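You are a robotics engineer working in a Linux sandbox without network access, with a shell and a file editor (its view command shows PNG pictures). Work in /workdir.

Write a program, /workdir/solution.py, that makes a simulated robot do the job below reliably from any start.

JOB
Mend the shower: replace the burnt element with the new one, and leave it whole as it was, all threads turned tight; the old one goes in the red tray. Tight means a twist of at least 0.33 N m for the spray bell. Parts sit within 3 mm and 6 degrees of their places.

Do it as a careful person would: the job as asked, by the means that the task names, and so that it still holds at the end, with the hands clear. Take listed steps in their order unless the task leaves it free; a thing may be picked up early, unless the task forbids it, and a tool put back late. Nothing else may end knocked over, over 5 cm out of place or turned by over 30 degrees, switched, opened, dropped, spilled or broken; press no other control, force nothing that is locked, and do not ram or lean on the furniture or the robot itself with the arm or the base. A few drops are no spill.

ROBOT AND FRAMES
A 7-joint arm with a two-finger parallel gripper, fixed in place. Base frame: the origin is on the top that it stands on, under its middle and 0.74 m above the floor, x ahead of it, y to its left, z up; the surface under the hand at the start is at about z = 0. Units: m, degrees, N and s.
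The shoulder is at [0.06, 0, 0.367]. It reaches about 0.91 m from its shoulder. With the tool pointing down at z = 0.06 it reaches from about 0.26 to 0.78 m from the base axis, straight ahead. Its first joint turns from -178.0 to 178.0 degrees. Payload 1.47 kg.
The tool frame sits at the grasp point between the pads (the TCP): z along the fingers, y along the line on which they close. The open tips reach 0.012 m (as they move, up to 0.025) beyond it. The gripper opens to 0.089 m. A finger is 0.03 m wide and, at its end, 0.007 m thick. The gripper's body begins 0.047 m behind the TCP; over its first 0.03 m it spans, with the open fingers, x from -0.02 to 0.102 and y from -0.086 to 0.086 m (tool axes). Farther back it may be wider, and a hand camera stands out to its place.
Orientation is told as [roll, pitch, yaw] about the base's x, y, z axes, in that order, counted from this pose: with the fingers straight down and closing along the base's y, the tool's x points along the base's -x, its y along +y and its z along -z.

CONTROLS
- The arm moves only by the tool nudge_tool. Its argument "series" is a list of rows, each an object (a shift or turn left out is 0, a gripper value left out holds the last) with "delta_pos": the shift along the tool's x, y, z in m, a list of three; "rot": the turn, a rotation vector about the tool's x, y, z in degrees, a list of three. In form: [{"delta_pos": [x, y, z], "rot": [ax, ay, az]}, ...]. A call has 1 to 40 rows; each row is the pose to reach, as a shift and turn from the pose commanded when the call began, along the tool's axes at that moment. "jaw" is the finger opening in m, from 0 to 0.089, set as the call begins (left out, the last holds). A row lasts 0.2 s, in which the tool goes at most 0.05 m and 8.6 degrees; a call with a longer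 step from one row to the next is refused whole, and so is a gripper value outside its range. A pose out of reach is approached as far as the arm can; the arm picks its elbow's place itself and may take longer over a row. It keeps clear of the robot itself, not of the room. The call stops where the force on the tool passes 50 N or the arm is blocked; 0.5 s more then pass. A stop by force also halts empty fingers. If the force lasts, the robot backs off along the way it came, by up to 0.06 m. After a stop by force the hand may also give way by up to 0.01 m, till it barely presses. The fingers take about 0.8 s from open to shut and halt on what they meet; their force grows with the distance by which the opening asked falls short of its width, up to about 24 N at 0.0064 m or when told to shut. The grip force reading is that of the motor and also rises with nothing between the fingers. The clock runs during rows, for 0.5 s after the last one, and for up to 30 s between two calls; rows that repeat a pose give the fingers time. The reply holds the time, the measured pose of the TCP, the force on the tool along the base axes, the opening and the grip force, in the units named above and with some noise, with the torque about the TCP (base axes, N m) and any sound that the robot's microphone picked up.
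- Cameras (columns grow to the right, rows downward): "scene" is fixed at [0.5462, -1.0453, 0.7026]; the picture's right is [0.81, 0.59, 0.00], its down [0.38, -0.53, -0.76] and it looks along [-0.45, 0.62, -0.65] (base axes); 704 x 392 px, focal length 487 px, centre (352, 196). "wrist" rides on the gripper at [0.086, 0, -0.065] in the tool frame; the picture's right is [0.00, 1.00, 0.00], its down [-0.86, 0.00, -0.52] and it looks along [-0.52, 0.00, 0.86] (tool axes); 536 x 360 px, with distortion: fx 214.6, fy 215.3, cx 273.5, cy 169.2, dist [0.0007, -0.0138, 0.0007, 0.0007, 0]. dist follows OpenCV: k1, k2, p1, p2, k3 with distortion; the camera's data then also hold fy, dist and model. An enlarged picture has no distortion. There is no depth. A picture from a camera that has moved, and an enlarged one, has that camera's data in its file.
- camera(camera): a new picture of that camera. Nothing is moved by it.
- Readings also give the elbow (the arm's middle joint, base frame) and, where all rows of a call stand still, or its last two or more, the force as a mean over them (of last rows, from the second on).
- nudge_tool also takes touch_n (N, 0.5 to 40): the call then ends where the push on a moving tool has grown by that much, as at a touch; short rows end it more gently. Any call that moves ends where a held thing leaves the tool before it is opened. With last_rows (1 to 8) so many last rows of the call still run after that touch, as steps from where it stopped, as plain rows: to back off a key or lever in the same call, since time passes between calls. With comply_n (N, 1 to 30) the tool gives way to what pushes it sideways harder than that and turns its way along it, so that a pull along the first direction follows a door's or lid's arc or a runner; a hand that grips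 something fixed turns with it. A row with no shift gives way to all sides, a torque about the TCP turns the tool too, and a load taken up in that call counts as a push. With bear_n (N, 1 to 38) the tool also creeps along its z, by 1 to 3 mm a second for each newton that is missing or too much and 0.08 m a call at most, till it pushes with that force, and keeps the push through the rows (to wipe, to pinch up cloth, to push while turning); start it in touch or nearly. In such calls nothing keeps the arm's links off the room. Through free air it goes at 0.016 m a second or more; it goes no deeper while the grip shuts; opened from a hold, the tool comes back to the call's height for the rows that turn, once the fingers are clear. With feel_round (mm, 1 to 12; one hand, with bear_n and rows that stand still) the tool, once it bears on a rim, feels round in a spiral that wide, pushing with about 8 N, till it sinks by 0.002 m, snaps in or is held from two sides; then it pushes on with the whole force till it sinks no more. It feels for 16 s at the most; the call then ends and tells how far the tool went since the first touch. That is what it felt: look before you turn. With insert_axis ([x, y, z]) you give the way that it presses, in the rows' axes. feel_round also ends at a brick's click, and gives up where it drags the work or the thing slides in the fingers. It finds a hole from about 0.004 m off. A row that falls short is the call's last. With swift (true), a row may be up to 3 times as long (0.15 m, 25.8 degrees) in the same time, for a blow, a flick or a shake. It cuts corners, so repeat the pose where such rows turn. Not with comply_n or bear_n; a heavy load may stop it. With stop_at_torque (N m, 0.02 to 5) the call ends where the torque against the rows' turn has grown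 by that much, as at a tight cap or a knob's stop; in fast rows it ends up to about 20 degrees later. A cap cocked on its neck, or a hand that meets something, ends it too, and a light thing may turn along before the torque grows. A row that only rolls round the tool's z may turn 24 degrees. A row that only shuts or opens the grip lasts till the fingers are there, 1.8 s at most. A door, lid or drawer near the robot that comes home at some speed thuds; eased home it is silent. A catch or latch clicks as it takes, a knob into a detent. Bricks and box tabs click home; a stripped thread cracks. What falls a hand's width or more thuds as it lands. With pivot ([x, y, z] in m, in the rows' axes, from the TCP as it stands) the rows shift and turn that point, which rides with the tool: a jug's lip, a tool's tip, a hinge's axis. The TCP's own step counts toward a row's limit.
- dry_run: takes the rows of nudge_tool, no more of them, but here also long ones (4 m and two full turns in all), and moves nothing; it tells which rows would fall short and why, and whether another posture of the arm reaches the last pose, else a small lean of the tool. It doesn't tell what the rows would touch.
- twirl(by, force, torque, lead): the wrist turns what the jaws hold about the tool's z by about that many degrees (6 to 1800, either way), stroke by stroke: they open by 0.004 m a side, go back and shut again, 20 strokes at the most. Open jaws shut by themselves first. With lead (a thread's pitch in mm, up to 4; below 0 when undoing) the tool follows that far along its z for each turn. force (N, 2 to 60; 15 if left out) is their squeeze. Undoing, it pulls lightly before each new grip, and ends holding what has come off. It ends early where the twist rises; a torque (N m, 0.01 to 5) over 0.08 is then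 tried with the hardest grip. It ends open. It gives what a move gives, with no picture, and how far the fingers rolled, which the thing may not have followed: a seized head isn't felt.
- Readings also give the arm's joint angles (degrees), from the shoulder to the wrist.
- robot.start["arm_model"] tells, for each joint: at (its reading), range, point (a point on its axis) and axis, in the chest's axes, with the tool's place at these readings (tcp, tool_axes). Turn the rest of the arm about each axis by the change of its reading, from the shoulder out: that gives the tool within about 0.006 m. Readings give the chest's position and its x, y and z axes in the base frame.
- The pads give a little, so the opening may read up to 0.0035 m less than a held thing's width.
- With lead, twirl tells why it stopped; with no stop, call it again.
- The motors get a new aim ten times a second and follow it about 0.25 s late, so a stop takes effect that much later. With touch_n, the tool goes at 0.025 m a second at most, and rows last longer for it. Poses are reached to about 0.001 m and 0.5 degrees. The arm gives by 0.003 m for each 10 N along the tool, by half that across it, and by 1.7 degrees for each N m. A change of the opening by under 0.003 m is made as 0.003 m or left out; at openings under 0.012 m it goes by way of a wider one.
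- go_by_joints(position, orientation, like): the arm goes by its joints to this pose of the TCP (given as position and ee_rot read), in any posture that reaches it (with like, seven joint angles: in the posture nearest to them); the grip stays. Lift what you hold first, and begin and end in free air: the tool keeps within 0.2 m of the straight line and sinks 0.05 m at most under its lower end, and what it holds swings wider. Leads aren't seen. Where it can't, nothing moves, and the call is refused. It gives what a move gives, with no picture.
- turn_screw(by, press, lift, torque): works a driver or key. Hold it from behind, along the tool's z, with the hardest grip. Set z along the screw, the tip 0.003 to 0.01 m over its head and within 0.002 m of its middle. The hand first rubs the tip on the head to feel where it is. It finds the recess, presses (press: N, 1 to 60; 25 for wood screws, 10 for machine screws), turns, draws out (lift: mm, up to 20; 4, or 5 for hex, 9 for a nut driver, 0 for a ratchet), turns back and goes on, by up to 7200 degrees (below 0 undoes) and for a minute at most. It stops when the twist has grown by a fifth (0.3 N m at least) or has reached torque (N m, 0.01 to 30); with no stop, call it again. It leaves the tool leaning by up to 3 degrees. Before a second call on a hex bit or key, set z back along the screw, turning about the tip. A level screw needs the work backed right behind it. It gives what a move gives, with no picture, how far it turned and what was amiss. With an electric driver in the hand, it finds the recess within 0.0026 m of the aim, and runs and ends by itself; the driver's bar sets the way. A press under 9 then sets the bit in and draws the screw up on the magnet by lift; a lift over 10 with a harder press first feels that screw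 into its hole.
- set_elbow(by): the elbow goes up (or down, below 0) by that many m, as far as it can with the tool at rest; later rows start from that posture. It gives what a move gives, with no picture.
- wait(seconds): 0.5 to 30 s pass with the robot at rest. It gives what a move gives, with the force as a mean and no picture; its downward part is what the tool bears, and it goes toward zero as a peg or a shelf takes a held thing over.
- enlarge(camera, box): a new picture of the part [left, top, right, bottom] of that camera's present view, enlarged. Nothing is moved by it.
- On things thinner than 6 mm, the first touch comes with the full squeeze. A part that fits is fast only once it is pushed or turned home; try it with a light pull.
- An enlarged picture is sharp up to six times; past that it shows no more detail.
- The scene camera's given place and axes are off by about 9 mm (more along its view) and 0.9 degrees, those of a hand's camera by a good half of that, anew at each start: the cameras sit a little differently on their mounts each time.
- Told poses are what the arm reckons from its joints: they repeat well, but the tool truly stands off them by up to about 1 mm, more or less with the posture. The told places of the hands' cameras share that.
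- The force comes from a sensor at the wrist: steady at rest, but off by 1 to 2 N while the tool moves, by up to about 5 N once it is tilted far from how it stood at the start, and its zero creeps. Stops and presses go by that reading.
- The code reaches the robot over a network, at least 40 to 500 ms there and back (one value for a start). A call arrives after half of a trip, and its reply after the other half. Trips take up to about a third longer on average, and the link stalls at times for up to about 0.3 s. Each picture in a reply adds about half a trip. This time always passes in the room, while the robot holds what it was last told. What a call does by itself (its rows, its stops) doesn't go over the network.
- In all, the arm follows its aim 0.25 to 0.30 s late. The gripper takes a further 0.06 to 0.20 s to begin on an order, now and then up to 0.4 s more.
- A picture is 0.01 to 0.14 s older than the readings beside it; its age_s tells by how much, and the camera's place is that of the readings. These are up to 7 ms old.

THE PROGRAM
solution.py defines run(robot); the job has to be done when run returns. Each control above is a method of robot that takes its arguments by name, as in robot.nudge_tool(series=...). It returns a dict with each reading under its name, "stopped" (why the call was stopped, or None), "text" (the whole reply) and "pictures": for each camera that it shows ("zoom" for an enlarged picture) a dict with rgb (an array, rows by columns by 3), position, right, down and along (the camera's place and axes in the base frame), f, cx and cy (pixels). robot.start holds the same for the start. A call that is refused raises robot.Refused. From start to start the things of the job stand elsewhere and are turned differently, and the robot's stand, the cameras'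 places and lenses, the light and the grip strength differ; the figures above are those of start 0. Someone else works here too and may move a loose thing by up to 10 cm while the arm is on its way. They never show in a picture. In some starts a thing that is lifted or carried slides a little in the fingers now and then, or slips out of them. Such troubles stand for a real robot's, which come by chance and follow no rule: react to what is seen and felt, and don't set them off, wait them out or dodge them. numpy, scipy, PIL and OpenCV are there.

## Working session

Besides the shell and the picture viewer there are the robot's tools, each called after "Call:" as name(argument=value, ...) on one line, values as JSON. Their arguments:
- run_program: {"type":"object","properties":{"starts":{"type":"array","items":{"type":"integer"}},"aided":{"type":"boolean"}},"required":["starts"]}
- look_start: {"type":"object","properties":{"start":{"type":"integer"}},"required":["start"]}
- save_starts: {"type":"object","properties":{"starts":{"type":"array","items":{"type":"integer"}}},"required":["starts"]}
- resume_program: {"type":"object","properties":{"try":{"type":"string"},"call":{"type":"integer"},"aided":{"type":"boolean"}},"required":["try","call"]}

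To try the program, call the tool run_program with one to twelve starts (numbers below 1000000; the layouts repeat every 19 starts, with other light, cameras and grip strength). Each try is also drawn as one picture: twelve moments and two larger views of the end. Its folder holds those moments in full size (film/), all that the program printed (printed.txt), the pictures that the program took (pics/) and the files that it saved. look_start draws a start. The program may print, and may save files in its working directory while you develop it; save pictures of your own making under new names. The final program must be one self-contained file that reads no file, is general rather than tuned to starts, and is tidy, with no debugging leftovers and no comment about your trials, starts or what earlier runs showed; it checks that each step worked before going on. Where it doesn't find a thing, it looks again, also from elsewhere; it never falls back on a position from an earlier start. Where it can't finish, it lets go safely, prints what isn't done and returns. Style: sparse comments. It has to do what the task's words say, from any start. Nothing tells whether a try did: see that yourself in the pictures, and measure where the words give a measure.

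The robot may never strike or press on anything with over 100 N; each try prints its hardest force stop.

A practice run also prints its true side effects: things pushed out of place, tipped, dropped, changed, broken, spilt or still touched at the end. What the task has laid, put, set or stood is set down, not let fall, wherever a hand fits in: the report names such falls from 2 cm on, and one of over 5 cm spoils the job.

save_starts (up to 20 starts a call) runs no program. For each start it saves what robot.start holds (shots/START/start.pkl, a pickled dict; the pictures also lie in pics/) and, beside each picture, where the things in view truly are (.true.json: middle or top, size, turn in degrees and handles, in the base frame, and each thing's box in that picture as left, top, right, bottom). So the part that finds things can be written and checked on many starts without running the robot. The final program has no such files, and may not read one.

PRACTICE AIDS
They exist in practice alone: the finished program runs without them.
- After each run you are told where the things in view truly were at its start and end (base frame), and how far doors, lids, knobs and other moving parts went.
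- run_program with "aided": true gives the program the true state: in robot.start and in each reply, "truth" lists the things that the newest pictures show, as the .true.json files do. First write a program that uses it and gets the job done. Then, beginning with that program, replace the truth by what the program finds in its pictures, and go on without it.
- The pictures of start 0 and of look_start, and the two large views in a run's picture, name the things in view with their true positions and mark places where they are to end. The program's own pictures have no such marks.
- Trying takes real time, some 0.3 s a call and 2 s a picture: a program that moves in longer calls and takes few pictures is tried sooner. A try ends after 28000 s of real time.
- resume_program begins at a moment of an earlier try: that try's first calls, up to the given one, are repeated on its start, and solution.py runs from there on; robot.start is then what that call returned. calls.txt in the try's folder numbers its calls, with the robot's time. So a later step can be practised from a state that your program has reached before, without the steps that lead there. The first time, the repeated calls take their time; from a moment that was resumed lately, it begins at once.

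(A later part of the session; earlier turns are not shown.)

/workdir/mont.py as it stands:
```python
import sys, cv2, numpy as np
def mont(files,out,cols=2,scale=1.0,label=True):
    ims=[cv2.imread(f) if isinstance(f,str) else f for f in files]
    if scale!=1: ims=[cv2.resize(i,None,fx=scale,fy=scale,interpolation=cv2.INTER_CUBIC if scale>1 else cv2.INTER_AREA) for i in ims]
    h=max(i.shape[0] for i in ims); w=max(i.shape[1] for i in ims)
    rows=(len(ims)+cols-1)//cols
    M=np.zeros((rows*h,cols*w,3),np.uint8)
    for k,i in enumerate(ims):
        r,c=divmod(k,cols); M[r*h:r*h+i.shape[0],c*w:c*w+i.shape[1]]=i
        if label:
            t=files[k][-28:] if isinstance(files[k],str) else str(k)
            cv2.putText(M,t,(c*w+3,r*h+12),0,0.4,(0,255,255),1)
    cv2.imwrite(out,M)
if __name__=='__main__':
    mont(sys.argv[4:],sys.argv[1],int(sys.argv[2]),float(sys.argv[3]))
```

```bash
cd /workdir && cat src/c_find.py
```

```text
# ---------------------------------------------------------------- finding things

def fit_part(kind, evidence, place, floor=0.0, halvings=4):
    """The resting pose near a place that suits the picture best, and how well it matches."""
    view, results = evidence.view, []
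    step = kind.radius / 4
    for tilt in (0.0, kind.lying_tilt, 180.0):
        def part(values):
            return Part.resting(kind, values, tilt, values[-1], floor)

        if tilt % 180:
            starts = [[*(place + direction(heading) * shift * kind.length)[:2], heading]
                      for heading in range(0, 360, 30) for shift in (-0.4, 0, 0.35)]
            steps, keep = [step, step, 12], 3
        else:
            starts = [(place + direction(heading) * shift * kind.radius)[:2]
                      for heading in range(0, 360, 90) for shift in (0, 1)]
            steps, keep = [step, step], 1
        values, score = fit(lambda v: part(v).seen_from(view), starts, steps, [evidence], halvings, keep)
        results.append((score - abs(score) * 0.03 * (tilt == 180), part(values)))
    best = max(results, key=lambda result: result[0])[1]
    return best, evidence.match(best.seen_from(view), kind.tone)


def spot_parts(kind, evidence, near, within=0.6):
    """Likely poses of a part in a wide picture, with how well they match, the likeliest first."""
    area = 2 * kind.radius * kind.length
    places = evidence.blobs(kind.tone, kind.radius, 0.1 * area, 3 * area)
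    places.sort(key=lambda place: apart(place, near))
    found = [fit_part(kind, evidence, place, halvings=3) for place in places[:5] if apart(place, near) < within]
    return sorted((f for f in found if f[1] > 0.3), key=lambda f: 0.5 * apart(f[0].centre, near) - f[1])


def fit_slide(part, evidence):
    """The held part, moved along its axis to where the picture shows it."""
    def slid(values):
        return Part(part.kind, part.centre - values[0] * part.axis, part.axis)

    starts = np.arange(0, part.kind.grip_depth, 0.002)[:, None]
    return slid(fit(lambda v: slid(v).seen_from(evidence.view), starts, [0.001], [evidence], 2)[0])


def spot_tray(evidence, hints=()):
    found = []
    for place in [*hints, *evidence.blobs("red", 0.011, 0.002, 0.03)]:
        starts = [[*place[:2], heading] for heading in range(0, 180, 30)]
        tray = Tray(*fit(lambda v: Tray(*v).pieces, starts, [0.008, 0.008, 10], [evidence], 3)[0])
        found.append((tray, evidence.match(tray.pieces, "red")))
    return max(found, key=lambda f: f[1], default=(None, 0.0))


def spot_showers(evidence, hints=()):
    """Places where a white bell with a blue nozzle stands on the shower, the likeliest first."""
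    def bell(values):
        return Part.resting(BELL, values, floor=SEAT).pieces

    found = []
    for place in [*hints, *evidence.blobs("blue", 0.137, 0.0001, 0.004), *evidence.blobs("white", 0.1, 0.004, 0.02)]:
        values, _ = fit(bell, [place[:2]], [0.012, 0.012], [evidence], 3)
        labels, window = evidence.draw(bell(values))
        if (labels == 3).any() and all(apart(values, other) > 0.03 for _, other in found):
            blue = evidence.tones["blue"][window][labels == 3].mean()
            found.append((evidence.match(bell(values), "white") + 0.2 * blue, at_height(values, 0)))
    return [place for match, place in sorted(found, key=lambda f: -f[0]) if match > 0.3]


def fit_block(centre, evidences):
    starts = [[heading] for heading in range(0, 360, 10)]
    return fit(lambda v: block_pieces(centre, v[0]), starts, [4], evidences, 3)[0][0]


def fit_leaflet(centre, evidences):
    starts = [[*(centre + direction(h + 90) * gap + direction(h) * aside)[:2], h]
              for h in range(0, 360, 20) for gap in (0.13, 0.25) for aside in (-0.15, 0, 0.15)]
    values, score = fit(lambda v: leaflet_pieces(*v)[1:], starts, [0.03, 0.03, 6], evidences, 4, 5)
    return leaflet_pieces(*values) if score > 2000 else []


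def blade_heading(centre, evidence):
    """Heading of the brass contact in the empty seat."""
    def blade(values):
        axes = turned(UP, values[2])
        return [Box(at_height(values, 0), axes, [(-0.007, 0.007), (-0.0021, 0.0021), (SEAT, 0.070)], "brass"),
                Box(at_height(values, 0), axes, [(-0.007, 0.007), (-0.001, 0.001), (SEAT, BLADE_TOP)], "brass")]

    starts = [[*centre[:2], heading] for heading in range(0, 180, 15)]
    values, _ = fit(blade, starts, [0.0008, 0.0008, 6], [evidence])
    if evidence.match(blade(values), "brass") < 0.5:
        raise Setback("the contact in the seat isn't seen")
    return values[2]


def tab_heading(element, evidence):
    """Heading of the line through the upright element's brass tabs."""
    def with_tabs(values):
        axes = turned(UP, values[0])
        tabs = [Box(element.foot, axes, [(side * 0.0112, side * 0.0145), (-0.0024, 0.0024), (0.0135, 0.0142)], "brass")
                for side in (-1, 1)]
        return tabs + [Cone(element.foot, element.axis, 0.0165, NEW.length, 0.012, 0.0128)]

    facing = heading_of(evidence.view.position - element.foot)
    (heading,), _ = fit(with_tabs, [[facing + a] for a in range(-90, 90, 6)], [3], [evidence], 3)
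    labels, window = evidence.draw(with_tabs([heading]))
    seen = evidence.tones["brass"][window][(labels == 1) | (labels == 2)]
    if len(seen) < 20 or seen.mean() < 0:
        raise Setback("the element's tabs aren't seen")
    return heading


HOLE_PITCH = 0.0048
HOLES = np.array([k * HOLE_PITCH * np.exp(2j * np.pi * j / (6 * k)) for k in range(1, 5) for j in range(6 * k)])


def spray_holes(view, face):
    """Pixels of the bell's holes, their places in its pattern, and the pattern's turn in radians."""
    mm = view.scale(face) / 1000
    grey = cv2.GaussianBlur(view.rgb[..., 1].astype(np.float32), (0, 0), 0.7)
    kernel = cv2.getStructuringElement(cv2.MORPH_ELLIPSE, (int(3.2 * mm) | 1,) * 2)
    dark = grey < 0.8 * cv2.morphologyEx(grey, cv2.MORPH_CLOSE, kernel)
    _, _, stats, middles = cv2.connectedComponentsWithStats(np.uint8(dark))
    area = stats[:, 4] / mm ** 2
    pixels = middles[(area > 0.3) & (area < 3) & (stats[:, 2:4].max(1) < 2.6 * mm)]
    spots = view.on_level(pixels, face[2]) @ [1, 1j, 0]
    among = ((np.abs(spots[:, None] - spots) < 0.0075).sum(1) >= 3) & (np.abs(spots - face @ [1, 1j, 0]) < 0.036)
    pixels, spots = pixels[among], spots[among]
    if len(spots) < 25:
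        raise Setback("the spray holes aren't seen")
    ticks = np.arange(-0.008, 0.0081, 0.0005)
    centres = np.median(spots.real) + 1j * np.median(spots.imag) + (ticks[:, None] + 1j * ticks).ravel()
    rings = np.abs(spots - centres[:, None]) / HOLE_PITCH
    centre = centres[np.exp(-((rings - np.clip(rings.round(), 1, 4)) / 0.15) ** 2).sum(1).argmax()]
    turns = np.radians(np.arange(0, 60, 1.5))
    misses = np.abs((spots - centre)[None, :, None] - np.exp(1j * turns)[:, None, None] * HOLES)
    best = np.exp(-(misses.min(2) / 0.001) ** 2).sum(1).argmax()
    matched = misses[best].min(1) < 0.0018
    if matched.sum() < 25:
        raise Setback("the spray holes don't form their pattern")
    return pixels[matched], HOLES[misses[best].argmin(1)][matched], turns[best]


def calibrate(views, face, fix):
    """The camera's mounting error and the place of the bell's face, from views all round it."""
    found = [spray_holes(view.corrected(fix), face) for view in views]
    first = found[0][2]
    patterns = [holes * np.exp(1j * np.pi / 3 * np.round((turn - first) * 3 / np.pi)) for _, holes, turn in found]

    def misses(x):
        errors = np.concatenate([
            view.corrected(x[:6]).on_level(pixels, face[2]) @ [1, 1j, 0] - x[6] - 1j * x[7] - pattern * np.exp(1j * x[8])
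            for view, (pixels, _, _), pattern in zip(views, found, patterns)]) * 1000
        return np.r_[errors.real, errors.imag, x[:3] / 0.005, x[3:6] / 0.003]

    result = least_squares(misses, np.r_[fix, face[:2], first], x_scale=0.001)
    if np.sqrt(np.mean(result.fun ** 2)) > 0.6:
        raise Setback("the views of the bell don't agree")
    return result.x[:6], at_height(result.x[6:8], face[2])
```

```bash
cd /workdir && cat src/d_arm.py src/z_dev.py
```

```text
# ---------------------------------------------------------------- the arm

EYE = np.array([0.086, 0.0, -0.065])
EYE_AXES = np.array([[0, 1, 0], [-1, 0, 0], [0, 0, 1.0]]) @ turned([0, 1, 0], 31.15)
ORIGIN = np.zeros(3), np.eye(3)
DOWN = np.diag([-1.0, 1.0, -1.0])


@functools.cache
def hand_points(opening):
    """Points on the hand in the tool frame, and the margin that each is to keep."""
    fingers = np.vstack([piece.skin(0.008) for piece in finger_pieces(*ORIGIN, opening)])
    body = np.vstack([piece.skin(0.018) for piece in (
        palm_piece(*ORIGIN),
        Box(*ORIGIN, [(0.04, 0.103), (-0.025, 0.025), (-0.1, -0.05)]),
        Box(*ORIGIN, [(-0.04, 0.04), (-0.04, 0.04), (-0.27, -0.15)]))])
    return np.vstack([fingers, body]), np.r_[np.zeros(len(fingers)), np.full(len(body), 0.005)]


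def forearm(position, axes):
    """Points from the wrist joint to the elbow, or None if the pose is out of reach."""
    flange = position - 0.247 * axes[:, 2]
    inward = SHOULDER - flange
    inward -= axes[:, 2] * (inward @ axes[:, 2])
    wrist = flange + 0.076 * inward / np.linalg.norm(inward)
    span = np.linalg.norm(wrist - SHOULDER)
    if not 0.22 < span < WRIST_REACH or apart(position, SHOULDER) < 0.24:
        return None
    ahead = (wrist - SHOULDER) / span
    above = UP - ahead * ahead[2]
    along = (span ** 2 + 0.298 ** 2 - 0.351 ** 2) / (2 * span)
    elbow = SHOULDER + ahead * along + above / np.linalg.norm(above) * np.sqrt(0.298 ** 2 - along ** 2)
    return np.linspace(wrist, elbow, 8)


def distance_to(pieces, points):
    return np.min([piece.distance(points) for piece in pieces], 0)


def clearance(pose, opening, obstacles, part=None):
    """The least gap between the obstacles and the arm with the part that it holds; -1 out of reach."""
    links = forearm(*pose)
    points, margins = hand_points(round(opening, 3))
    points = pose[0] + points @ pose[1].T
    if links is None or points[:, 2].min() < 0.002:
        return -1.0
    cargo = [piece.outline()[::2] - SLIDE * UP for piece in part.pieces] if part else []
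    points = np.vstack([points, links[:5], *cargo])
    margins = np.r_[margins, np.full(5, 0.065), np.zeros(sum(map(len, cargo)))]
    return float((distance_to(obstacles + STAND, points) - margins).min())


def path(start, end, step=0.035, turn=8.0, spin=None):
    """Poses along a straight line on which the wrist stays within its range."""
    (lean0, heading0), (lean1, _) = lean_and_heading(start[1]), lean_and_heading(end[1])
    spin0 = spin_of(*start) if spin is None else spin
    swing = wrap(outward(end[0]) - outward(start[0])) + spin_of(*end) - spin0
    count = int(max(np.linalg.norm(end[0] - start[0]) / step, np.hypot(swing, np.linalg.norm(lean1 - lean0)) / turn)) + 1
    return [(start[0] + (end[0] - start[0]) * t, turned(lean0 + (lean1 - lean0) * t, 1) @ tool_axes(heading0 + swing * t))
            for t in np.arange(1, count + 1) / count]


class Arm:
    """The robot's moves. The aim is the pose last commanded; the cargo is the held part in the tool frame."""

    def __init__(self, robot):
        self.robot = robot
        self.cargo = None
        self.fix = np.zeros(6)
        self.table = None
        self.lens = robot.start["pictures"]["wrist"]
        self.read(robot.start)
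        self.aim = self.pose

    def read(self, reply):
        self.position = np.array(reply["position"], float)
        self.axes = Rotation.from_euler("xyz", reply["ee_rot"], degrees=True).as_matrix() @ DOWN
        self.force = np.array(reply.get("mean force", reply["wrist_force"]), float)
        self.twist = reply["torque"][2]
        self.opening = reply["opening"]
        self.joints = reply["joint angles"]
        self.stopped = reply["stopped"]
        self.text = reply["text"]

    def call(self, control, **arguments):
        try:
            self.read(control(**arguments))
        except self.robot.Refused as refusal:
            raise Setback(f"a move was refused: {refusal}") from None

    @property
    def pose(self):
        return self.position, self.axes

    @property
    def heading(self):
        return lean_and_heading(self.aim[1])[1]

    @property
    def spin(self):
        return wrap(spin_of(*self.aim) + self.joints[6]) - self.joints[6]

    def held(self, pose=None):
        return self.cargo and self.cargo.carried(ORIGIN, pose or self.pose)

    def hold(self, part):
        self.cargo = part.carried(self.pose, ORIGIN)

    def nudge(self, steps, rest=1, **options):
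        """Runs (shift, turn) rows; raises if the arm is stopped unasked or loses what it holds."""
        rows = [{"delta_pos": list(map(float, shift)), "rot": list(map(float, turn))} for shift, turn in steps]
        self.call(self.robot.nudge_tool, series=rows + rows[-1:] * rest, **options)
        (start, axes), (shift, turn) = self.aim, steps[-1]
        way, short = axes @ shift, "out of reach" in self.text
        if "on the row's line" in self.text:
            self.aim = start + way * ((self.position - start) @ way) / (way @ way), axes
        elif self.stopped or short or "bear_n" in options:
            self.aim = self.pose
        else:
            self.aim = start + way, axes @ turned(turn, 1)
        if self.cargo and (self.opening < 0.012 or "left the tool" in self.text):
            part, self.cargo = self.held(), None
            raise Slipped(part)
        if short or self.stopped and not options:
            raise Setback(f"the arm didn't get where it was sent: {self.stopped or 'out of reach'}")

    def follow(self, poses):
        for first in range(0, len(poses), 30):
            start, axes = self.aim
            self.nudge([((position - start) @ axes, Rotation.from_matrix(axes.T @ turn).as_rotvec(degrees=True))
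                        for position, turn in poses[first:first + 30]])

    def move(self, pose):
        self.follow(path(self.aim, pose, spin=self.spin))

    def shift(self, vector, step=0.02, rest=1, **options):
        count = min(int(np.linalg.norm(vector) / step) + 1, 40 - rest)
        self.nudge([(vector @ self.aim[1] * i / count, np.zeros(3)) for i in range(1, count + 1)], rest, **options)

    def feel(self, vector, force=3.0):
        """Goes on by the vector till something is touched; tells whether it was."""
        self.shift(vector, 0.003, rest=0, touch_n=force)
        return bool(self.stopped)

    def roll(self, angle, per_row=20.0, lead=0.0, **options):
        """Turns clockwise as seen from above, sinking by the lead with each turn."""
        count = int(abs(angle) / per_row) + 1
        self.nudge([(UP * lead * a / 360, UP * a) for a in np.arange(1, count + 1) * angle / count], **options)

    def unwind(self):
        """Brings a wrist that has flipped over back to its usual posture, high above everything."""
        if self.joints[5] < -30:
            heading = outward(self.position)
            place = at_height(SHOULDER + 0.45 * direction(heading), 0.42)
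            self.shift((0.36 - self.position[2]) * UP, 0.035)
            self.call(self.robot.go_by_joints, position=place.tolist(), like=[heading, 0, 0, 110, 0, 70, 0],
                      orientation=Rotation.from_matrix(tool_axes(heading) @ DOWN).as_euler("xyz", degrees=True).tolist())
            self.aim = self.pose

    def jaw(self, opening):
        self.cargo = None
        if abs(opening - self.opening) > 0.002:
            self.shift(np.zeros(3), rest=0, jaw=float(np.clip(opening, 0, OPEN)))

    def grip(self, part, width):
        self.jaw(0)
        if abs(self.opening - width) > 0.004:
            self.jaw(max(width, self.opening) + 0.02)
            raise Setback(f"the fingers didn't close on the {part.kind.name}")
        across = self.axes[:, 1]
        self.hold(Part(part.kind, part.centre - across * ((part.centre - self.position) @ across), part.axis))

    def view(self, picture):
        axes = np.array([picture[name] for name in ("right", "down", "along")], float)
        hand = finger_pieces(*self.pose, self.opening) + [palm_piece(*self.pose)]
        return View(picture, self.position + EYE @ EYE_AXES.T @ axes, axes, hand).corrected(self.fix)

    def look(self, point=None, size=None):
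        """The wrist camera's whole view, or the part round a point that is size metres high."""
        whole = np.array(self.lens["rgb"].shape[1::-1])
        low, high = np.zeros(2), whole
        if point is not None:
            eye = View(self.lens, self.position + self.axes @ EYE, EYE_AXES @ self.axes.T).corrected(self.fix)
            half = np.minimum(size / 2 * eye.scale(point) * whole / whole[1], whole / 2)
            middle = np.clip(eye.project(point), half, whole - half)
            low, high = middle - half, middle + half
        reply = self.robot.enlarge(camera="wrist", box=[int(round(x)) for x in (*low, *high)])
        view = self.view(reply["pictures"]["zoom"])
        return view if self.table is None else view.judge(self.table)


def scene_view(picture):
    view = View(picture, picture["position"], [picture[name] for name in ("right", "down", "along")])
    return view.judge(view.table_colour(view.within_reach()))




# ================================================================ DEV
import pickle as _pickle, traceback as _tb, time as _time
np.set_printoptions(precision=4, suppress=True, linewidth=200)
_LOG = []; _PICS = []; _ST = {'n': 0, 't': 0}
def _log(*a): _LOG.append(' '.join(str(x) for x in a))
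def _say(*a): _log('##', *a); print(f"[{_ST['t']:.0f}s c{_ST['n']}]", *a)
class _Robot:
    def __init__(s, r): s.r = r; s.start = r.start; s.Refused = r.Refused; s.truth = {}
    def __getattr__(s, name):
        def call(**k):
            _ST['n'] += 1
            r = getattr(s.r, name)(**k)
            for t in r.get('truth', []) or []: s.truth[t['name']] = t
            if 'position' in r and name not in ('enlarge', 'camera'):
                _ST['t'] = r['time']
                skip = ('joints allow', 'stopped', 'elbow', 'chest', 'time', 'position', 'ee_rot', 'wrist_force', 'torque', 'opening', 'gripper_force', 'joint angles', 'mean force')
                ex = [x for x in r['text'].split('\n') if not x.startswith(skip)]
                o = {a: b for a, b in k.items() if a != 'series'}
                _log(_ST['n'], r['time'], name[:3], len(k.get('series', [])), o or '', r['position'], r['ee_rot'], 'F', r.get('mean force', r['wrist_force']), 'T', r['torque'][2], 'o', r['opening'], 'q', [int(x) for x in r['joint angles']], (r['stopped'] or '').replace('stopped in row','S').replace('the force on the tool changed by as much as was asked','touch').replace('; the commanded pose is now the measured one','')[:90], *ex)
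            else: _log(_ST['n'], name, k)
            return r
        return call
def _short(x):
    if isinstance(x, Part): return f"<{x.kind.name} {np.round(x.centre*1000,1)} t{x.tilt:.0f} h{heading_of(x.axis):.0f}>"
    if isinstance(x, Kind): return x.name
    if isinstance(x, Tray): return f"<tray {np.round(x.centre*1000)}>"
    if isinstance(x, Grasp): return f"<grasp w{x.width} o{x.opening:.3f} c{x.cost:.2f} spin{spin_of(*x.pose):.0f} lean{np.linalg.norm(lean_and_heading(x.pose[1])[0]):.0f}>"
    if isinstance(x, (float, np.floating)): return f"{x:.4f}"
    if isinstance(x, np.ndarray) and x.size <= 6: return str(x)
    if isinstance(x, (tuple, list)) and len(x) < 5: return '(' + ','.join(_short(y) for y in x) + ')'
    if isinstance(x, (int, bool, str, type(None), np.bool_)): return str(x)
    return '.'
def _trace(owner, name, loud=False):
    f = owner[name] if isinstance(owner, dict) else getattr(owner, name, None)
    if f is None: return
    def g(*a, **k):
        if not isinstance(owner, dict): _log('>>', name, *[_short(x) for x in a[1:]])
        try: r = f(*a, **k)
        except Setback as e:
            if not getattr(e, 'told', 0): e.told = 1; _say('SETBACK in', name, e, _short(e.part) if hasattr(e, 'part') else '')
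            raise
        if r is not None: _log('<<', name, _short(r))
        return r
    if isinstance(owner, dict): owner[name] = g
    else: setattr(owner, name, g)
for _n in ('fit_part', 'blade_heading', 'tab_heading', 'calibrate', 'spot_tray', 'spot_showers', 'fit_slide'):
    if _n in globals(): _trace(globals(), _n)
for _c in (Bench, Repair):
    for _n, _f in list(vars(_c).items()):
        if callable(_f) and _n not in ('__init__', 'known', 'evidence', 'note_bare_table', 'spots', 'choose', 'pose_at', 'floor_at', 'on_shower', 'clear_height', 'note_moved_parts', 'travel', 'attempt', 'seated', 'over_shower', 'lookouts', 'shower_guesses', 'standing_grasps', 'leave_top'): _trace(_c, _n)
_look = Arm.look
def _look2(s, *a, **k):
    v = _look(s, *a, **k)
    _PICS.append(dict(n=_ST['n'], told=v.told, focal=v.focal, middle=v.middle, fix=s.fix.copy(), table=s.table, pose=s.pose, opening=s.opening, cargo=s.cargo and (s.cargo.kind.name, s.cargo.centre, s.cargo.axis), truth=dict(s.robot.truth), args=a))
    return v
Arm.look = _look2
_run = run
def run(robot):
    try: _run(_Robot(robot))
    except Exception as e:
        _say('ENDED', repr(e))
        if not isinstance(e, Setback): print(_tb.format_exc()[-700:])
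    open('log.txt', 'w').write('\n'.join(_LOG)); _pickle.dump(_PICS, open('pics.pkl', 'wb'))
```

```bash
cd /workdir && sed -n 1,400p src/e_job.py
```

```text
# ---------------------------------------------------------------- grasps

@dataclass
class Grasp:
    pose: tuple
    width: float
    cost: float
    opening: float = 0.0
    then: tuple = None

    def __post_init__(self):
        self.opening = self.opening or min(self.width + 0.02, OPEN)

    def backed(self, distance):
        return self.pose[0] - distance * self.pose[1][:, 2], self.pose[1]

    def near(self, other):
        return apart(self.pose[0], other.pose[0]) < 0.008 and angle_between(self.pose[1], other.pose[1]) < 6


def pinch(tips, axes, width):
    """The pose that puts the middle between the fingertips at a point."""
    return tips - tip_reach(width) * axes[:, 2], axes


def leaning(point, heading, lean):
    """Fingers down, but swung away from the robot by lean to reach farther."""
    return turned(direction(outward(point) - 90), lean) @ tool_axes(heading)


def top_grasp(part, heading):
    kind = part.kind
    return Grasp(pinch(part.top - kind.grip_depth * UP, tool_axes(heading), kind.width), kind.width, 0.0)


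def standing_grasps(part):
    return [top_grasp(part, outward(part.centre) + spin) for spin in range(-120, 121, 30)]


def loose_grasps(part):
    """Ways to take a part as it lies or stands, to put it down the same way up."""
    kind, heading = part.kind, heading_of(part.axis)
    if 30 < part.tilt < 150:
        ways = [(part.foot + part.axis * height, heading + turn, width, 0.15 * rank)
                for rank, (height, width) in enumerate(kind.holds) for turn in (0, 180)]
        if kind is not BELL:
            ways += [(part.centre + direction(heading + 90) * shift, heading + turn, kind.length, 0.7 + 40 * abs(shift))
                     for shift in (-0.006, 0, 0.006) for turn in (90, 270)]
    else:
        point = part.centre + (kind.length / 2 - kind.grip_depth + 0.011) * UP
        width = kind.width if part.tilt < 30 else 2 * kind.radius
        ways = [(point, outward(point) + spin, width, 0.0) for spin in range(-150, 151, 30)]
    for (point, camera, width, cost), pitch, roll, gap in itertools.product(
            ways, (0, -15, 15, -30, 30), (0, -10, 10), (0.02, 0.009)):
        axes = tool_axes(camera, pitch, roll)
        lowest = 0.0035 + 0.015 * abs(axes[2, 0]) + (width + gap + 0.014) / 2 * abs(axes[2, 1])
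        depth = min(0.011, (point[2] - lowest) / -axes[2, 2])
        if depth > 0.002 and width + gap < OPEN:
            yield Grasp(pinch(point + depth * axes[:, 2], axes, width), width,
                        cost + abs(pitch) / 30 + abs(roll) / 10 + 30 * (0.02 - gap), width + gap)


def turning_grasps(part):
    """Slanting grasps from which a turn of the wrist stands a lying part up, or lays an upturned one down."""
    kind = part.kind
    lying = part.tilt < 150
    turn = part.tilt if lying else 180 - kind.lying_tilt
    pitch = turn / 2 + 7
    for heading in [heading_of(part.axis) + 180] if lying else outward(part.centre) + np.arange(-90, 91, 45):
        axes = tool_axes(heading, pitch)
        tips = part.foot + part.axis * kind.waist
        tips = tips + axes[:, 2] * np.clip((tips[2] - 0.0155) / -axes[2, 2], -0.02, 0.008 * lying)
        start = pinch(tips, axes, kind.width)
        end = pinch(tips, tool_axes(heading, pitch - turn), kind.width)
        moved = part.carried(start, end)
        landed = Part.resting(kind, moved.centre, moved.tilt, heading_of(moved.axis))
        if abs(spin_of(*start)) < 112:
            yield Grasp(start, kind.width, 0.0, then=(end[0] + landed.centre - moved.centre, end[1]))


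# ---------------------------------------------------------------- the workbench

class Bench:
    """What stands where, and the moves that any part needs."""

    MAP = np.stack(np.meshgrid(*[np.arange(-1, 1, 0.01)] * 2, [0.0]), -1)[:, :, 0]

    def __init__(self, robot):
        self.arm = Arm(robot)
        self.shower, self.tray = None, None
        self.fixed, self.parts = [], {}
        self.bare = np.zeros(self.MAP.shape[:2], bool)
        self.closeup = None

    def known(self, *without):
        things = [thing for thing in (self.tray, *self.parts.values()) if thing and thing not in without]
        return self.fixed + [piece for thing in things for piece in thing.pieces]

    def evidence(self, view, *without):
        """The view less the known things; block and tray stay in, since parts may lie on them."""
        pieces = [piece for piece in self.known(*without) if piece.tone not in ("tan", "red")]
        return Evidence(view, pieces + STAND + (self.arm.held().pieces if self.arm.cargo else []))

    def floor_at(self, place):
        floors = {"tan": BLOCK_TOP, "red": TRAY_FLOOR}
        return next((floors[piece.tone] for piece in self.known()
                     if piece.tone in floors and piece.distance(at_height(place, 0.011)) < -0.004), 0.0)

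    def on_shower(self, part):
        return apart(part.centre, self.shower) < 0.04

    def note_bare_table(self, view):
        u, v = np.moveaxis(view.project(self.MAP).astype(np.float32), -1, 0)
        table = np.float32((view.tones["table"] > 0) & self.evidence(view).open)
        self.bare |= (cv2.remap(table, u, v, cv2.INTER_LINEAR) > 0.9) & (view.depth(self.MAP) > 0.05)

    def note_moved_parts(self, view):
        for kind, part in list(self.parts.items()):
            evidence = self.evidence(view, part)
            if not self.on_shower(part) and evidence.match(part.seen_from(view), kind.tone) < 0.2:
                moved = [seen for seen, match in spot_parts(kind, evidence, part.centre, 0.14) if match > 0.6]
                self.parts[kind] = moved[0] if moved else part

    def spots(self, radius, cost):
        """Places on the bare table with room round them, the cheapest first."""
        bare = cv2.morphologyEx(np.uint8(self.bare), cv2.MORPH_CLOSE, np.ones((3, 3)))
        room = cv2.distanceTransform(bare, cv2.DIST_L2, 5)[::2, ::2].ravel() * 0.01
        places = self.MAP[::2, ::2].reshape(-1, 3)
        reach = np.hypot(*(places - SHOULDER)[:, :2].T)
        room = np.minimum(room, distance_to(self.known() + STAND, places + 0.01 * UP)) - radius
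        usable = (room > 0.035) & (reach > 0.33) & (reach < 0.66)
        places, crowding = places[usable], 3 * np.maximum(0.075 - room[usable], 0)
        return places[np.argsort([cost(place) for place in places] + crowding)]

    def travel(self, pose):
        """Up, across at the lowest clear height, and down."""
        arm, obstacles = self.arm, self.known()
        if not arm.cargo:
            arm.unwind()
        lowest = max(arm.aim[0][2], pose[0][2])
        for height in np.arange(lowest, max(lowest, 0.42) + 0.005, 0.01):
            above = at_height(arm.aim[0], height), arm.aim[1]
            across = path(above, (at_height(pose[0], height), pose[1]), 0.03, spin=arm.spin)
            gaps = (clearance(p, arm.opening, obstacles, arm.held(p)) for p in across)
            if all(gap > 0.012 or gap == -1 for gap in gaps):
                break
        rise = path(arm.aim, above) if height > arm.aim[0][2] + 0.002 else []
        sink = path(across[-1], pose, 0.025) if height > pose[0][2] else []
        arm.follow(rise + across + sink)

    def hover(self, point, distance):
        """Goes where the wrist camera has an open view of a point; tells whether there is such a place."""
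        options = []
        for spin, lean, extra in itertools.product(range(-135, 136, 45), (0, 15, 30, 45), (0, 0.06, 0.18)):
            axes = leaning(point, outward(point) + spin, lean)
            pose = point - (distance + extra) * axes[:, 2], axes
            if clearance(pose, OPEN, self.known()) > 0.015:
                sight = distance_to(self.fixed + STAND, np.linspace(point, pose[0] + axes @ EYE, 12)[1:]).min()
                options.append((lean / 40 + 6 * extra + abs(spin - self.arm.spin) / 400 + abs(spin) / 400
                                - 40 * min(sight, 0.04), pose))
        if options:
            self.travel(min(options, key=lambda option: option[0])[1])
            self.arm.jaw(OPEN)
        return bool(options)

    def lookouts(self, place):
        """Wide views of a place, then of the table round it."""
        ring = [at_height(place, 0) + 0.2 * direction(outward(place) + a) for a in (0, 120, 240)]
        for point, distance in [(place, 0.13), (place, 0.28)] + [(point, 0.28) for point in ring]:
            if self.hover(point, distance):
                view = self.arm.look()
                self.note_moved_parts(view)
                self.note_bare_table(view)
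                yield view

    def inspect(self, part):
        """The part's pose from a close-up, or None if it isn't there."""
        view = self.arm.look(part.centre, 2.2 * max(part.kind.length, 2 * part.kind.radius))
        self.closeup = self.evidence(view, self.parts.get(part.kind))
        seen, match = fit_part(part.kind, self.closeup, part.centre, self.floor_at(part.centre))
        if match > 0.45:
            self.parts[part.kind] = seen
            return seen
        return None

    def find(self, kind):
        near = self.parts[kind].centre if kind in self.parts else self.shower
        for view in self.lookouts(at_height(near, kind.length / 2)):
            for guess, _ in spot_parts(kind, self.evidence(view, self.parts.get(kind)), near)[:3]:
                if part := self.inspect(guess):
                    return part
        raise Setback(f"the {kind.name} isn't found")

    def find_tray(self):
        for view in self.lookouts(self.tray.centre if self.tray else self.shower):
            tray, match = spot_tray(self.evidence(view))
            if match > 0.5:
                self.tray = tray
                return
        raise Setback("the red tray isn't found")

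    def choose(self, part, grasps, least):
        """The best of the grasps that keep the least gap from other things, or None."""
        obstacles, best = self.known(self.parts.get(part.kind)), (np.inf, None)
        for grasp in sorted(grasps, key=lambda g: g.cost):
            spin = spin_of(*grasp.pose)
            cost = grasp.cost + abs(spin) / 600 + abs(spin - self.arm.spin) / 600
            if cost >= best[0] or abs(spin) > 152:
                continue
            poses = [grasp.pose, grasp.backed(0.025), grasp.backed(0.05)]
            if grasp.then:
                poses += path(*[(p + 0.05 * UP, axes) for p, axes in (grasp.pose, grasp.then)], turn=25) + [grasp.then]
            gap = min(clearance(grasp.pose, grasp.width, obstacles),
                      *(clearance(pose, grasp.opening, obstacles) for pose in poses))
            cost += 150 * max(0.008 - gap, 0)
            if gap > least and cost < best[0] and clearance(grasp.pose, grasp.width + 0.005, part.pieces) > 0.001:
                best = cost, grasp
        return best[1]

    def close_on(self, part, grasp):
        """From the pose before a grasp: in, shut and check."""
        arm = self.arm
        arm.jaw(grasp.opening)
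        near = grasp.backed(part.kind.grip_depth + 0.008)
        arm.move(near)
        if arm.feel(grasp.pose[0] - arm.position, 6):
            raise Setback(f"the fingers met something at the {part.kind.name}")
        arm.grip(part, grasp.width)
        del self.parts[part.kind]

    def take(self, part, grasps, least=0.002):
        """Picks a loose part up, after a last look from just before it."""
        for _ in range(3):
            planned = self.choose(part, grasps(part), least)
            if planned is None:
                raise Setback(f"the hand can't get at the {part.kind.name}")
            self.travel(planned.backed(0.05))
            earlier, part = part, self.inspect(part)
            if part is None or abs(part.tilt - earlier.tilt) > 30:
                raise Setback(f"the {earlier.kind.name} is no longer where it was seen")
            if grasp := self.choose(part, filter(planned.near, grasps(part)), least / 2):
                self.close_on(part, grasp)
                self.arm.shift(0.03 * UP, 0.012)
                return grasp
        raise Setback(f"the {part.kind.name} keeps moving")

    def let_go(self, back=0.05):
        arm = self.arm
        if arm.cargo:
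            self.parts[arm.cargo.kind] = arm.held()
        arm.jaw(arm.opening + 0.018)
        arm.shift(-back * arm.aim[1][:, 2], 0.012)

    def set_down(self, pose):
        """Lowers the held part at a pose of the hand till it rests, lets go and sees how it stands."""
        arm, part = self.arm, self.arm.held(pose)
        self.travel((at_height(pose[0], max(arm.aim[0][2], pose[0][2] + 0.025)), pose[1]))
        touched = arm.feel(pose[0] - arm.aim[0] - 0.012 * UP)
        if not touched or arm.position[2] > pose[0][2] + 0.02:
            self.bare &= np.linalg.norm(self.MAP - at_height(part.centre, 0), axis=-1) > 0.03
            raise Setback(f"the place for the {part.kind.name} isn't as it was seen")
        self.let_go()
        return self.inspect(part) or self.find(part.kind)

    def pose_at(self, place, turn=0.0, lean=0.0):
        """The pose of the hand that rests the held part at a place, or None if the wrist can't turn so."""
        axes = turned(direction(outward(place) - 90), lean) @ turned(UP, turn) @ self.arm.aim[1]
        part = self.arm.held((np.zeros(3), axes))
        rested = Part.resting(part.kind, place, part.tilt, heading_of(part.axis), self.floor_at(place))
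        pose = rested.centre - part.centre, axes
        return pose if abs(spin_of(*pose)) < 150 else None

    def park(self):
        """Sets the held part down on a free spot, out of the way of the others and unturned if that can be."""
        kind = self.arm.cargo.kind

        def cost(place):
            crowding = sum(max(0.11 + kind.radius - apart(place, other.centre), 0) for other in self.parts.values())
            return apart(place, self.shower) + 3 * crowding

        for turn, place in itertools.product((0, 60, -60, 120, -120), self.spots(kind.radius, cost)[:60]):
            pose = self.pose_at(place, turn)
            if pose and clearance(pose, OPEN, self.known()) > 0.015:
                return self.set_down(pose)
        raise Setback(f"there is no room for the {kind.name}")

    def lay_out(self):
        """Lays the held part where there is room to stand it up."""
        start = self.arm.held()

        def cost(place):
            return apart(place, start.centre) + apart(place, self.shower) + 2 * abs(apart(place, SHOULDER) - 0.5)

        for place, spin in itertools.product(self.spots(start.kind.radius, cost)[:120], (90, -90, 60, -60)):
            pose = self.pose_at(place, outward(place) + spin + 180 - heading_of(start.axis))
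            if pose and clearance(pose, OPEN, self.known()) > 0.01:
                part = self.arm.held(pose)
                if self.choose(part, turning_grasps(part), 0.025):
                    return self.set_down(pose)
        raise Setback(f"there is no room to turn the {start.kind.name}")

    def upright(self, kind):
        """Finds a loose part and stands it up if need be."""
        for _ in range(6):
            part = self.find(kind)
            if part.tilt < 30:
                return part
            if self.choose(part, turning_grasps(part), 0.015):
                landing = self.take(part, turning_grasps, 0.01).then
                self.arm.shift(0.02 * UP)
                self.arm.move((landing[0] + 0.04 * UP, landing[1]))
                self.set_down(landing)
            else:
                self.take(part, loose_grasps)
                self.lay_out()
        raise Setback(f"the {kind.name} won't stand")

    def holds_fast(self):
        """Whether the part in the fingers resists a light pull."""
        arm = self.arm
        before = min(arm.force[2], 0)
        arm.shift(0.004 * UP, rest=2)
        fast = arm.force[2] < before - 4
        if fast:
            arm.shift(-0.004 * UP)
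        return fast

    def free_hand(self):
        """After a setback: puts down what is held, and backs away."""
        arm = self.arm
        if arm.cargo and not self.holds_fast():
            try:
                arm.shift(0.03 * UP, 0.012)
                self.park()
            except Slipped:
                raise
            except Setback:
                if arm.cargo:
                    arm.feel(-arm.position[2] * UP)
        if arm.cargo:
            self.let_go()
        else:
            arm.shift(-0.04 * arm.aim[1][:, 2])

    def attempt(self, step, tries=5):
        """Runs a step till it works; returns None then, or else the last setback."""
        setback = None
        for action in [step, self.free_hand] * tries:
            try:
                action()
                if action == step:
                    return None
            except Setback as trouble:
                setback = trouble if action == step else setback
                if isinstance(trouble, Slipped):
                    self.parts[trouble.part.kind] = trouble.part
        return setback


# ---------------------------------------------------------------- the job

class Repair(Bench):
    def __init__(self, robot):
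        super().__init__(robot)
        self.scene = robot.start["pictures"]["scene"]
        self.tops = {}
        self.contact = None

    def seated(self, kind, raised=0.0):
        return Part.resting(kind, self.shower, floor=SEAT + raised)

    def over_shower(self, z, spin=0.0):
        return at_height(self.shower, z), tool_axes(outward(self.shower) + spin)

    def clear_height(self):
        """The height at which the foot of a part is carried over the shower."""
        tops = [part.top[2] for part in self.parts.values() if self.on_shower(part)]
        return max([NECK_TOP, *tops]) + SLIDE + 0.015

    def shower_guesses(self):
        yield from spot_showers(Evidence(scene_view(self.scene), STAND))[:3]
        arm = self.arm
        first = outward(arm.position)
        for swing in (0, 35, 70, 105, 70, 35, 0, -35, -70, -105):
            heading = np.clip(first + swing, -160, 160)
            arm.move((at_height(SHOULDER + 0.55 * direction(heading), 0.38), tool_axes(heading)))
            view = arm.look()
            yield from spot_showers(Evidence(view.judge(view.table_colour(view.within_reach())), STAND))[:2]

    def face_view(self, z, spin):
        """A close-up of the bell's holes, from another side if the light glares on them."""
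        face = self.seated(BELL).top
        for aside in (0, 30, -30):
            self.arm.move(self.over_shower(z, spin + aside))
            view = self.arm.look(face, 0.08)
            with contextlib.suppress(Setback):
                spray_holes(view, face)
                return view
        raise Setback("the spray holes aren't seen")
```

```bash
cd /workdir && sed -n 401,800p src/e_job.py
```

```text
    def sight_shower(self, guess):
        """Places the shower and sets the wrist camera true on its holes; returns wide views of the bench."""
        arm, self.shower = self.arm, guess
        arm.move(self.over_shower(0.33, np.clip(arm.spin, -120, 120)))
        view = arm.look()
        arm.table = view.table_colour(view.within_reach())
        places = spot_showers(Evidence(view.judge(arm.table), STAND), [guess])
        self.shower = next((place for place in places if apart(place, guess) < 0.1), guess)
        wide, close = [], []
        for z in (0.33, 0.185):
            for spin in np.array([120, 0, -120]) * (1 if arm.spin > 0 else -1):
                close.append(self.face_view(z, spin))
                if len(wide) < 3:
                    wide.append(arm.look())
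            arm.fix, face = calibrate(close, self.seated(BELL).top, arm.fix)
            self.shower = at_height(face, 0)
        return [view.corrected(arm.fix) for view in wide]

    def survey(self):
        arm = self.arm
        arm.jaw(OPEN)
        for guess in self.shower_guesses():
            if forearm(at_height(guess, 0.33), tool_axes(0)) is not None:
                try:
                    views = self.sight_shower(guess)
                except Setback:
                    arm.shift(max(0.33 - arm.position[2], 0) * UP)
                else:
                    return self.map_bench(views)
        raise Setback("the shower isn't found")

    def map_bench(self, views):
        self.fixed, self.parts = body_pieces(self.shower), {kind: self.seated(kind) for kind in (BURNT, COVER, BELL)}
        self.fixed += block_pieces(self.shower, fit_block(self.shower, [self.evidence(view) for view in views]))
        self.fixed += fit_leaflet(self.shower, [self.evidence(view) for view in views])
        tray, match = max((spot_tray(self.evidence(view)) for view in views), key=lambda found: found[1])
        self.tray = tray if match > 0.5 else None
        found = [f for view in views for f in spot_parts(NEW, self.evidence(view), self.shower)[:1] if f[1] > 0.5]
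        if found:
            self.parts[NEW] = max(found, key=lambda f: f[1])[0]
        for view in views:
            self.note_bare_table(view)
        if not self.tray:
            self.find_tray()
        if not found:
            self.find(NEW)

    def touch_top(self, kind, most=0.014):
        """How far above its place the fingertips feel a part's top; infinite if they feel none."""
        arm = self.arm
        level = self.seated(kind).top[2] + tip_reach(0)
        self.travel(self.over_shower(level + most + 0.003, np.clip(arm.spin, -STROKE / 2, STROKE / 2)))
        arm.jaw(0)
        return arm.position[2] - level if arm.feel(-(most + 0.007) * UP) else np.inf

    def feel_top(self, kind, most=0.014):
        raised = self.touch_top(kind, most)
        self.arm.shift(0.015 * UP)
        return raised

    def grip_seated(self, kind, raised, spin=0.0):
        part = self.parts[kind] = self.seated(kind, raised)
        grasp = top_grasp(part, outward(self.shower) + spin)
        self.travel(grasp.backed(kind.grip_depth + 0.015))
        self.close_on(part, grasp)

    def regrip_bell(self, spin):
        arm = self.arm
        bell = self.parts[BELL] = self.seated(BELL, arm.held().foot[2] - SEAT)
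        arm.jaw(0.068)
        arm.roll(arm.spin - spin, 23)
        arm.move(top_grasp(bell, outward(self.shower) + spin).pose)
        arm.grip(bell, BELL.width)
        del self.parts[BELL]

    def unscrew(self):
        for stroke in range(9):
            if not self.holds_fast():
                return
            if stroke:
                self.regrip_bell(-STROKE / 2)
            self.arm.roll(-STROKE, 14, LEAD)
        raise Setback("the spray bell doesn't come loose")

    def take_off(self, kind):
        """Lifts the part off the shower if it is there; tells whether it was."""
        if not self.on_shower(self.parts[kind]):
            return False
        untouched = kind not in self.tops and kind is not NEW
        raised = self.feel_top(kind, 0.006 if untouched else 0.04)
        if raised == np.inf:
            self.find(kind)
            return False
        self.tops.setdefault(kind, raised)
        self.grip_seated(kind, raised, -STROKE / 2 * (kind is BELL))
        if kind is BELL:
            self.unscrew()
        self.arm.shift(0.012 * UP, 0.003)
        self.arm.shift((self.clear_height() - self.arm.held().foot[2]) * UP, 0.012)
        return True

    def set_aside(self, kind):
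        if self.take_off(kind):
            self.park()

    def tray_pose(self):
        for lean, turn in itertools.product(range(0, 46, 5), (0, 45, -45, 90, -90, 135, -135, 180)):
            pose = self.pose_at(self.tray.centre, turn, lean)
            if pose and clearance(pose, 0.045, self.known(self.tray)) > 0.01:
                return pose
        raise Setback("the red tray is out of reach")

    def into_tray(self):
        for _ in range(3):
            pose, believed = self.tray_pose(), self.tray.centre
            self.travel((pose[0] + 0.045 * UP, pose[1]))
            tray, match = spot_tray(self.evidence(self.arm.look()), [believed])
            if match < 0.3:
                break
            if apart(tray.centre, believed) < 0.015:
                return self.set_down(pose)
            self.tray = tray
        raise Setback("the red tray is no longer where it was seen")

    def burnt_out(self):
        self.find_tray()
        if not self.take_off(BURNT):
            part = self.find(BURNT)
            if self.floor_at(part.centre) == TRAY_FLOOR:
                return
            self.take(part, loose_grasps)
        if self.floor_at(self.into_tray().centre) != TRAY_FLOOR:
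            raise Setback("the burnt element doesn't lie in the tray")

    def lower_onto(self, heading, highest):
        """Feels the held part down onto the shower till its foot is under the highest level, and lets go."""
        arm, axes = self.arm, tool_axes(heading)
        self.travel((at_height(self.shower, self.clear_height()) - arm.held((np.zeros(3), axes)).foot, axes))
        arm.hold(fit_slide(arm.held(), Evidence(arm.look(arm.held().centre, 0.1))))
        for z in (NECK_TOP + 0.006, SEAT - 0.006):
            if arm.feel((at_height(self.shower, z) - arm.held().foot) * [0.5, 0.5, 1], 4):
                break
        if arm.held().foot[2] > highest:
            arm.shift(np.zeros(3), rest=2, bear_n=8, feel_round=4)
        if arm.held().foot[2] > highest:
            raise Setback(f"the {arm.cargo.kind.name} doesn't go down into its place")
        self.let_go(0.03)

    def tab_grasps(self, part):
        heading = tab_heading(part, self.closeup)
        return [top_grasp(part, heading + turn) for turn in (0, 180)]

    def read_contact(self):
        for spin in (0, 60, -60):
            self.travel(self.over_shower(0.125, spin))
            with contextlib.suppress(Setback):
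                return blade_heading(self.shower, Evidence(self.arm.look(self.shower + SEAT * UP, 0.05)))
        raise Setback("the contact in the seat isn't seen")

    def press_home(self):
        """Presses on the element's top, ever harder, till it clicks."""
        arm = self.arm
        if self.touch_top(NEW) > 0.004:
            raise Setback("the new element doesn't stand in its seat")
        for _ in range(25):
            arm.shift(np.r_[arm.force[:2] * 0.0002, -0.002], rest=2)
            if (clicked := "snap" in arm.text) or arm.force[2] > 40:
                break
        arm.shift(arm.position - arm.aim[0] + 0.008 * UP, 0.006)
        if self.feel_top(NEW, 0.004) > self.tops[BURNT] + (0.002 if clicked else 0.0006):
            raise Setback("the new element doesn't click home")

    def element_in(self):
        self.set_aside(NEW)
        if self.contact is None:
            self.contact = self.read_contact()
        self.take(self.upright(NEW), self.tab_grasps)
        ahead = outward(self.shower)
        self.lower_onto(ahead + wrap(self.contact - ahead, 180), SEAT + 0.0055)
        self.press_home()

    def cover_on(self):
        self.set_aside(COVER)
        self.take(self.upright(COVER), standing_grasps)
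        ahead = outward(self.shower)
        self.lower_onto(ahead + np.clip(wrap(self.arm.heading - ahead), -150, 150), SEAT + 0.005)
        if self.feel_top(COVER) > self.tops[COVER] + 0.0015:
            raise Setback("the cover doesn't sit in its place")

    def screw_on(self):
        for _ in range(8):
            self.arm.shift(-0.0015 * UP)
            self.arm.roll(STROKE, 8, LEAD, stop_at_torque=0.12)
            if self.arm.stopped:
                return
            self.regrip_bell(STROKE / 2)
        raise Setback("the spray bell's thread doesn't take")

    def tighten(self):
        """Turns the bell on in small steps, reading the twist after each."""
        arm = self.arm
        for _ in range(3):
            self.regrip_bell(60)
            zero, twist = arm.twist, 0.0
            for _ in range(30):
                arm.roll(2)
                twist = max(twist, arm.twist - zero)
                if twist > TWIST_WANTED:
                    break
            if twist > TWIST_ENOUGH:
                return
        raise Setback("the spray bell doesn't get tight")

    def bell_on(self):
        self.set_aside(BELL)
        self.take(self.upright(BELL), standing_grasps)
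        self.lower_onto(outward(self.shower) + STROKE / 2, NECK_TOP - 0.002)
        raised = self.feel_top(BELL, 0.02)
        if raised > 0.013:
            raise Setback("the spray bell doesn't sit on its thread")
        self.grip_seated(BELL, raised, STROKE / 2)
        self.screw_on()
        self.tighten()
        self.let_go(0.03)
        if self.feel_top(BELL, 0.006) > self.tops[BELL] + 0.0015:
            raise Setback("the spray bell has gone on askew")

    def withdraw(self):
        self.arm.shift(max(0.3 - self.arm.position[2], 0) * UP)


def run(robot):
    job = Repair(robot)
    steps = {"find the shower and the parts": job.survey,
             "unscrew the spray bell": lambda: job.set_aside(BELL),
             "take off the cover": lambda: job.set_aside(COVER),
             "put the burnt element in the red tray": job.burnt_out,
             "press the new element in": job.element_in,
             "put the cover back": job.cover_on,
             "screw the spray bell on tight": job.bell_on}
    for number, step in enumerate(steps.values()):
        if setback := job.attempt(step):
            print(f"Stopped: {setback}. Not done: {', '.join(list(steps)[number:])}.")
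            break
    else:
        print("The shower is mended.")
    job.attempt(job.withdraw, 1)
```

```bash
cd /workdir && ls && ls tries 2>/dev/null | tail -30; cat dv.py; cat lg.sh; cat stats.py
```

```text
base.py
build.sh
cal.py
cal2.py
cal3.py
core.py
dv.py
exp.py
fixes.pkl
geo.py
geo2.py
geo3.py
lg.sh
mont.py
old
pics
runs
shots
show.sh
solution.py
src
st.py
start0
stats.py
t_dims.py
t_find.py
t_head.py
t_leaf.py
t_leaf2.py
t_scene.py
t_slide.py
t_small.py
t_tabs.py
t_tones.py
v
vis.py
from core import *
import pickle,glob,json
from mont import mont
np.set_printoptions(precision=4,suppress=True,linewidth=200)
KINDS={k.name:k for k in (NEW,BURNT,COVER,BELL)}
def pics(run):
    P=pickle.load(open(f'runs/{run}/pics.pkl','rb')); F=sorted(glob.glob(f'runs/{run}/pics/*_zoom.png'))
    for p,f in zip(P,F[len(F)-len(P):]): p['file']=f
    return {p['n']:p for p in P}
def view(run,n,P=None):
    p=(P or pics(run))[n]
    f=p['file']
    pic=dict(rgb=cv2.imread(f)[...,::-1].copy(),f=p['focal'][0],fy=p['focal'][1],cx=p['middle'][0]+.5,cy=p['middle'][1]+.5)
    hand=finger_pieces(*p['pose'],p['opening'])+[palm_piece(*p['pose'])]
    v=View(pic,*p['told'],hand).corrected(p['fix']); v.p=p
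    if p['cargo']: v.cargo=Part(KINDS[p['cargo'][0]],*p['cargo'][1:]).carried(ORIGIN,p['pose'])
    return v.judge(p['table']) if p['table'] is not None else v
def g(m): return cv2.cvtColor(np.uint8((m+1)*127),cv2.COLOR_GRAY2BGR)
def bgr(v): return v.rgb[...,::-1].copy()
def ov(v,pieces,im=None,col=(0,255,0)):
    if im is None: im=bgr(v)
    for p in pieces:
        h=v.hull(p)
        if h is not None: cv2.polylines(im,[np.round(h*16).astype(np.int32)],True,col,1,cv2.LINE_AA,4)
    return im
#!/bin/bash
# lg.sh run from to : compact log between call numbers
awk -v a=$2 -v b=${3:-9999} '{if ($1 ~ /^[0-9]+$/) n=$1; if (n>=a && n<=b) print}' /workdir/runs/$1/log.txt | sed -e 's/, / /g' -e "s/'//g" -e 's/ nud / /' -e 's/ q \[[-0-9]* [-0-9]* \([-0-9]*\) [-0-9]* \([-0-9]*\) \([-0-9]*\) \([-0-9]*\)\]/ q \1,\2,\3,\4/' | cut -c1-${W:-190}
import sys,re,glob,pickle,numpy as np
for d in sorted(glob.glob(f'runs/{sys.argv[1]}_start*'),key=lambda s:int(s.split('start')[1])):
    L=open(d+'/log.txt').read().split('\n')
    tops=[round(float(l.split()[2])*1000,1) for l in L if l.startswith('<< touch_top')]
    fr=[l.split()[0] for l in L if 'feel_round' in l]
    snap=[re.search(r'F \[.*?, .*?, (.*?)\]',l)[1] for l in L if 'snap' in l and ' F ' in l]
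    heard=set(m for l in L for m in re.findall(r'heard: (\w+)',l))
    T=[float(re.search(r' T (\S+)',l)[1]) for l in L if ' T ' in l and ' nud ' in l]
    i=max([k for k,l in enumerate(L) if l.startswith('>> tighten')],default=None)
    tw=None
    if i:
        tw=[float(re.search(r' T (\S+)',l)[1]) for l in L[i:] if ' T ' in l and ' nud ' in l]; tw=max(tw)
    print(d[5:],'tops',tops,'round',fr,'snap',snap,heard-{'snap'},'twist',tw,'Tmin',min(T),'gbj',sum(' go_ ' in l for l in L),'strokes',sum('stop_at_torque' in l for l in L))
```

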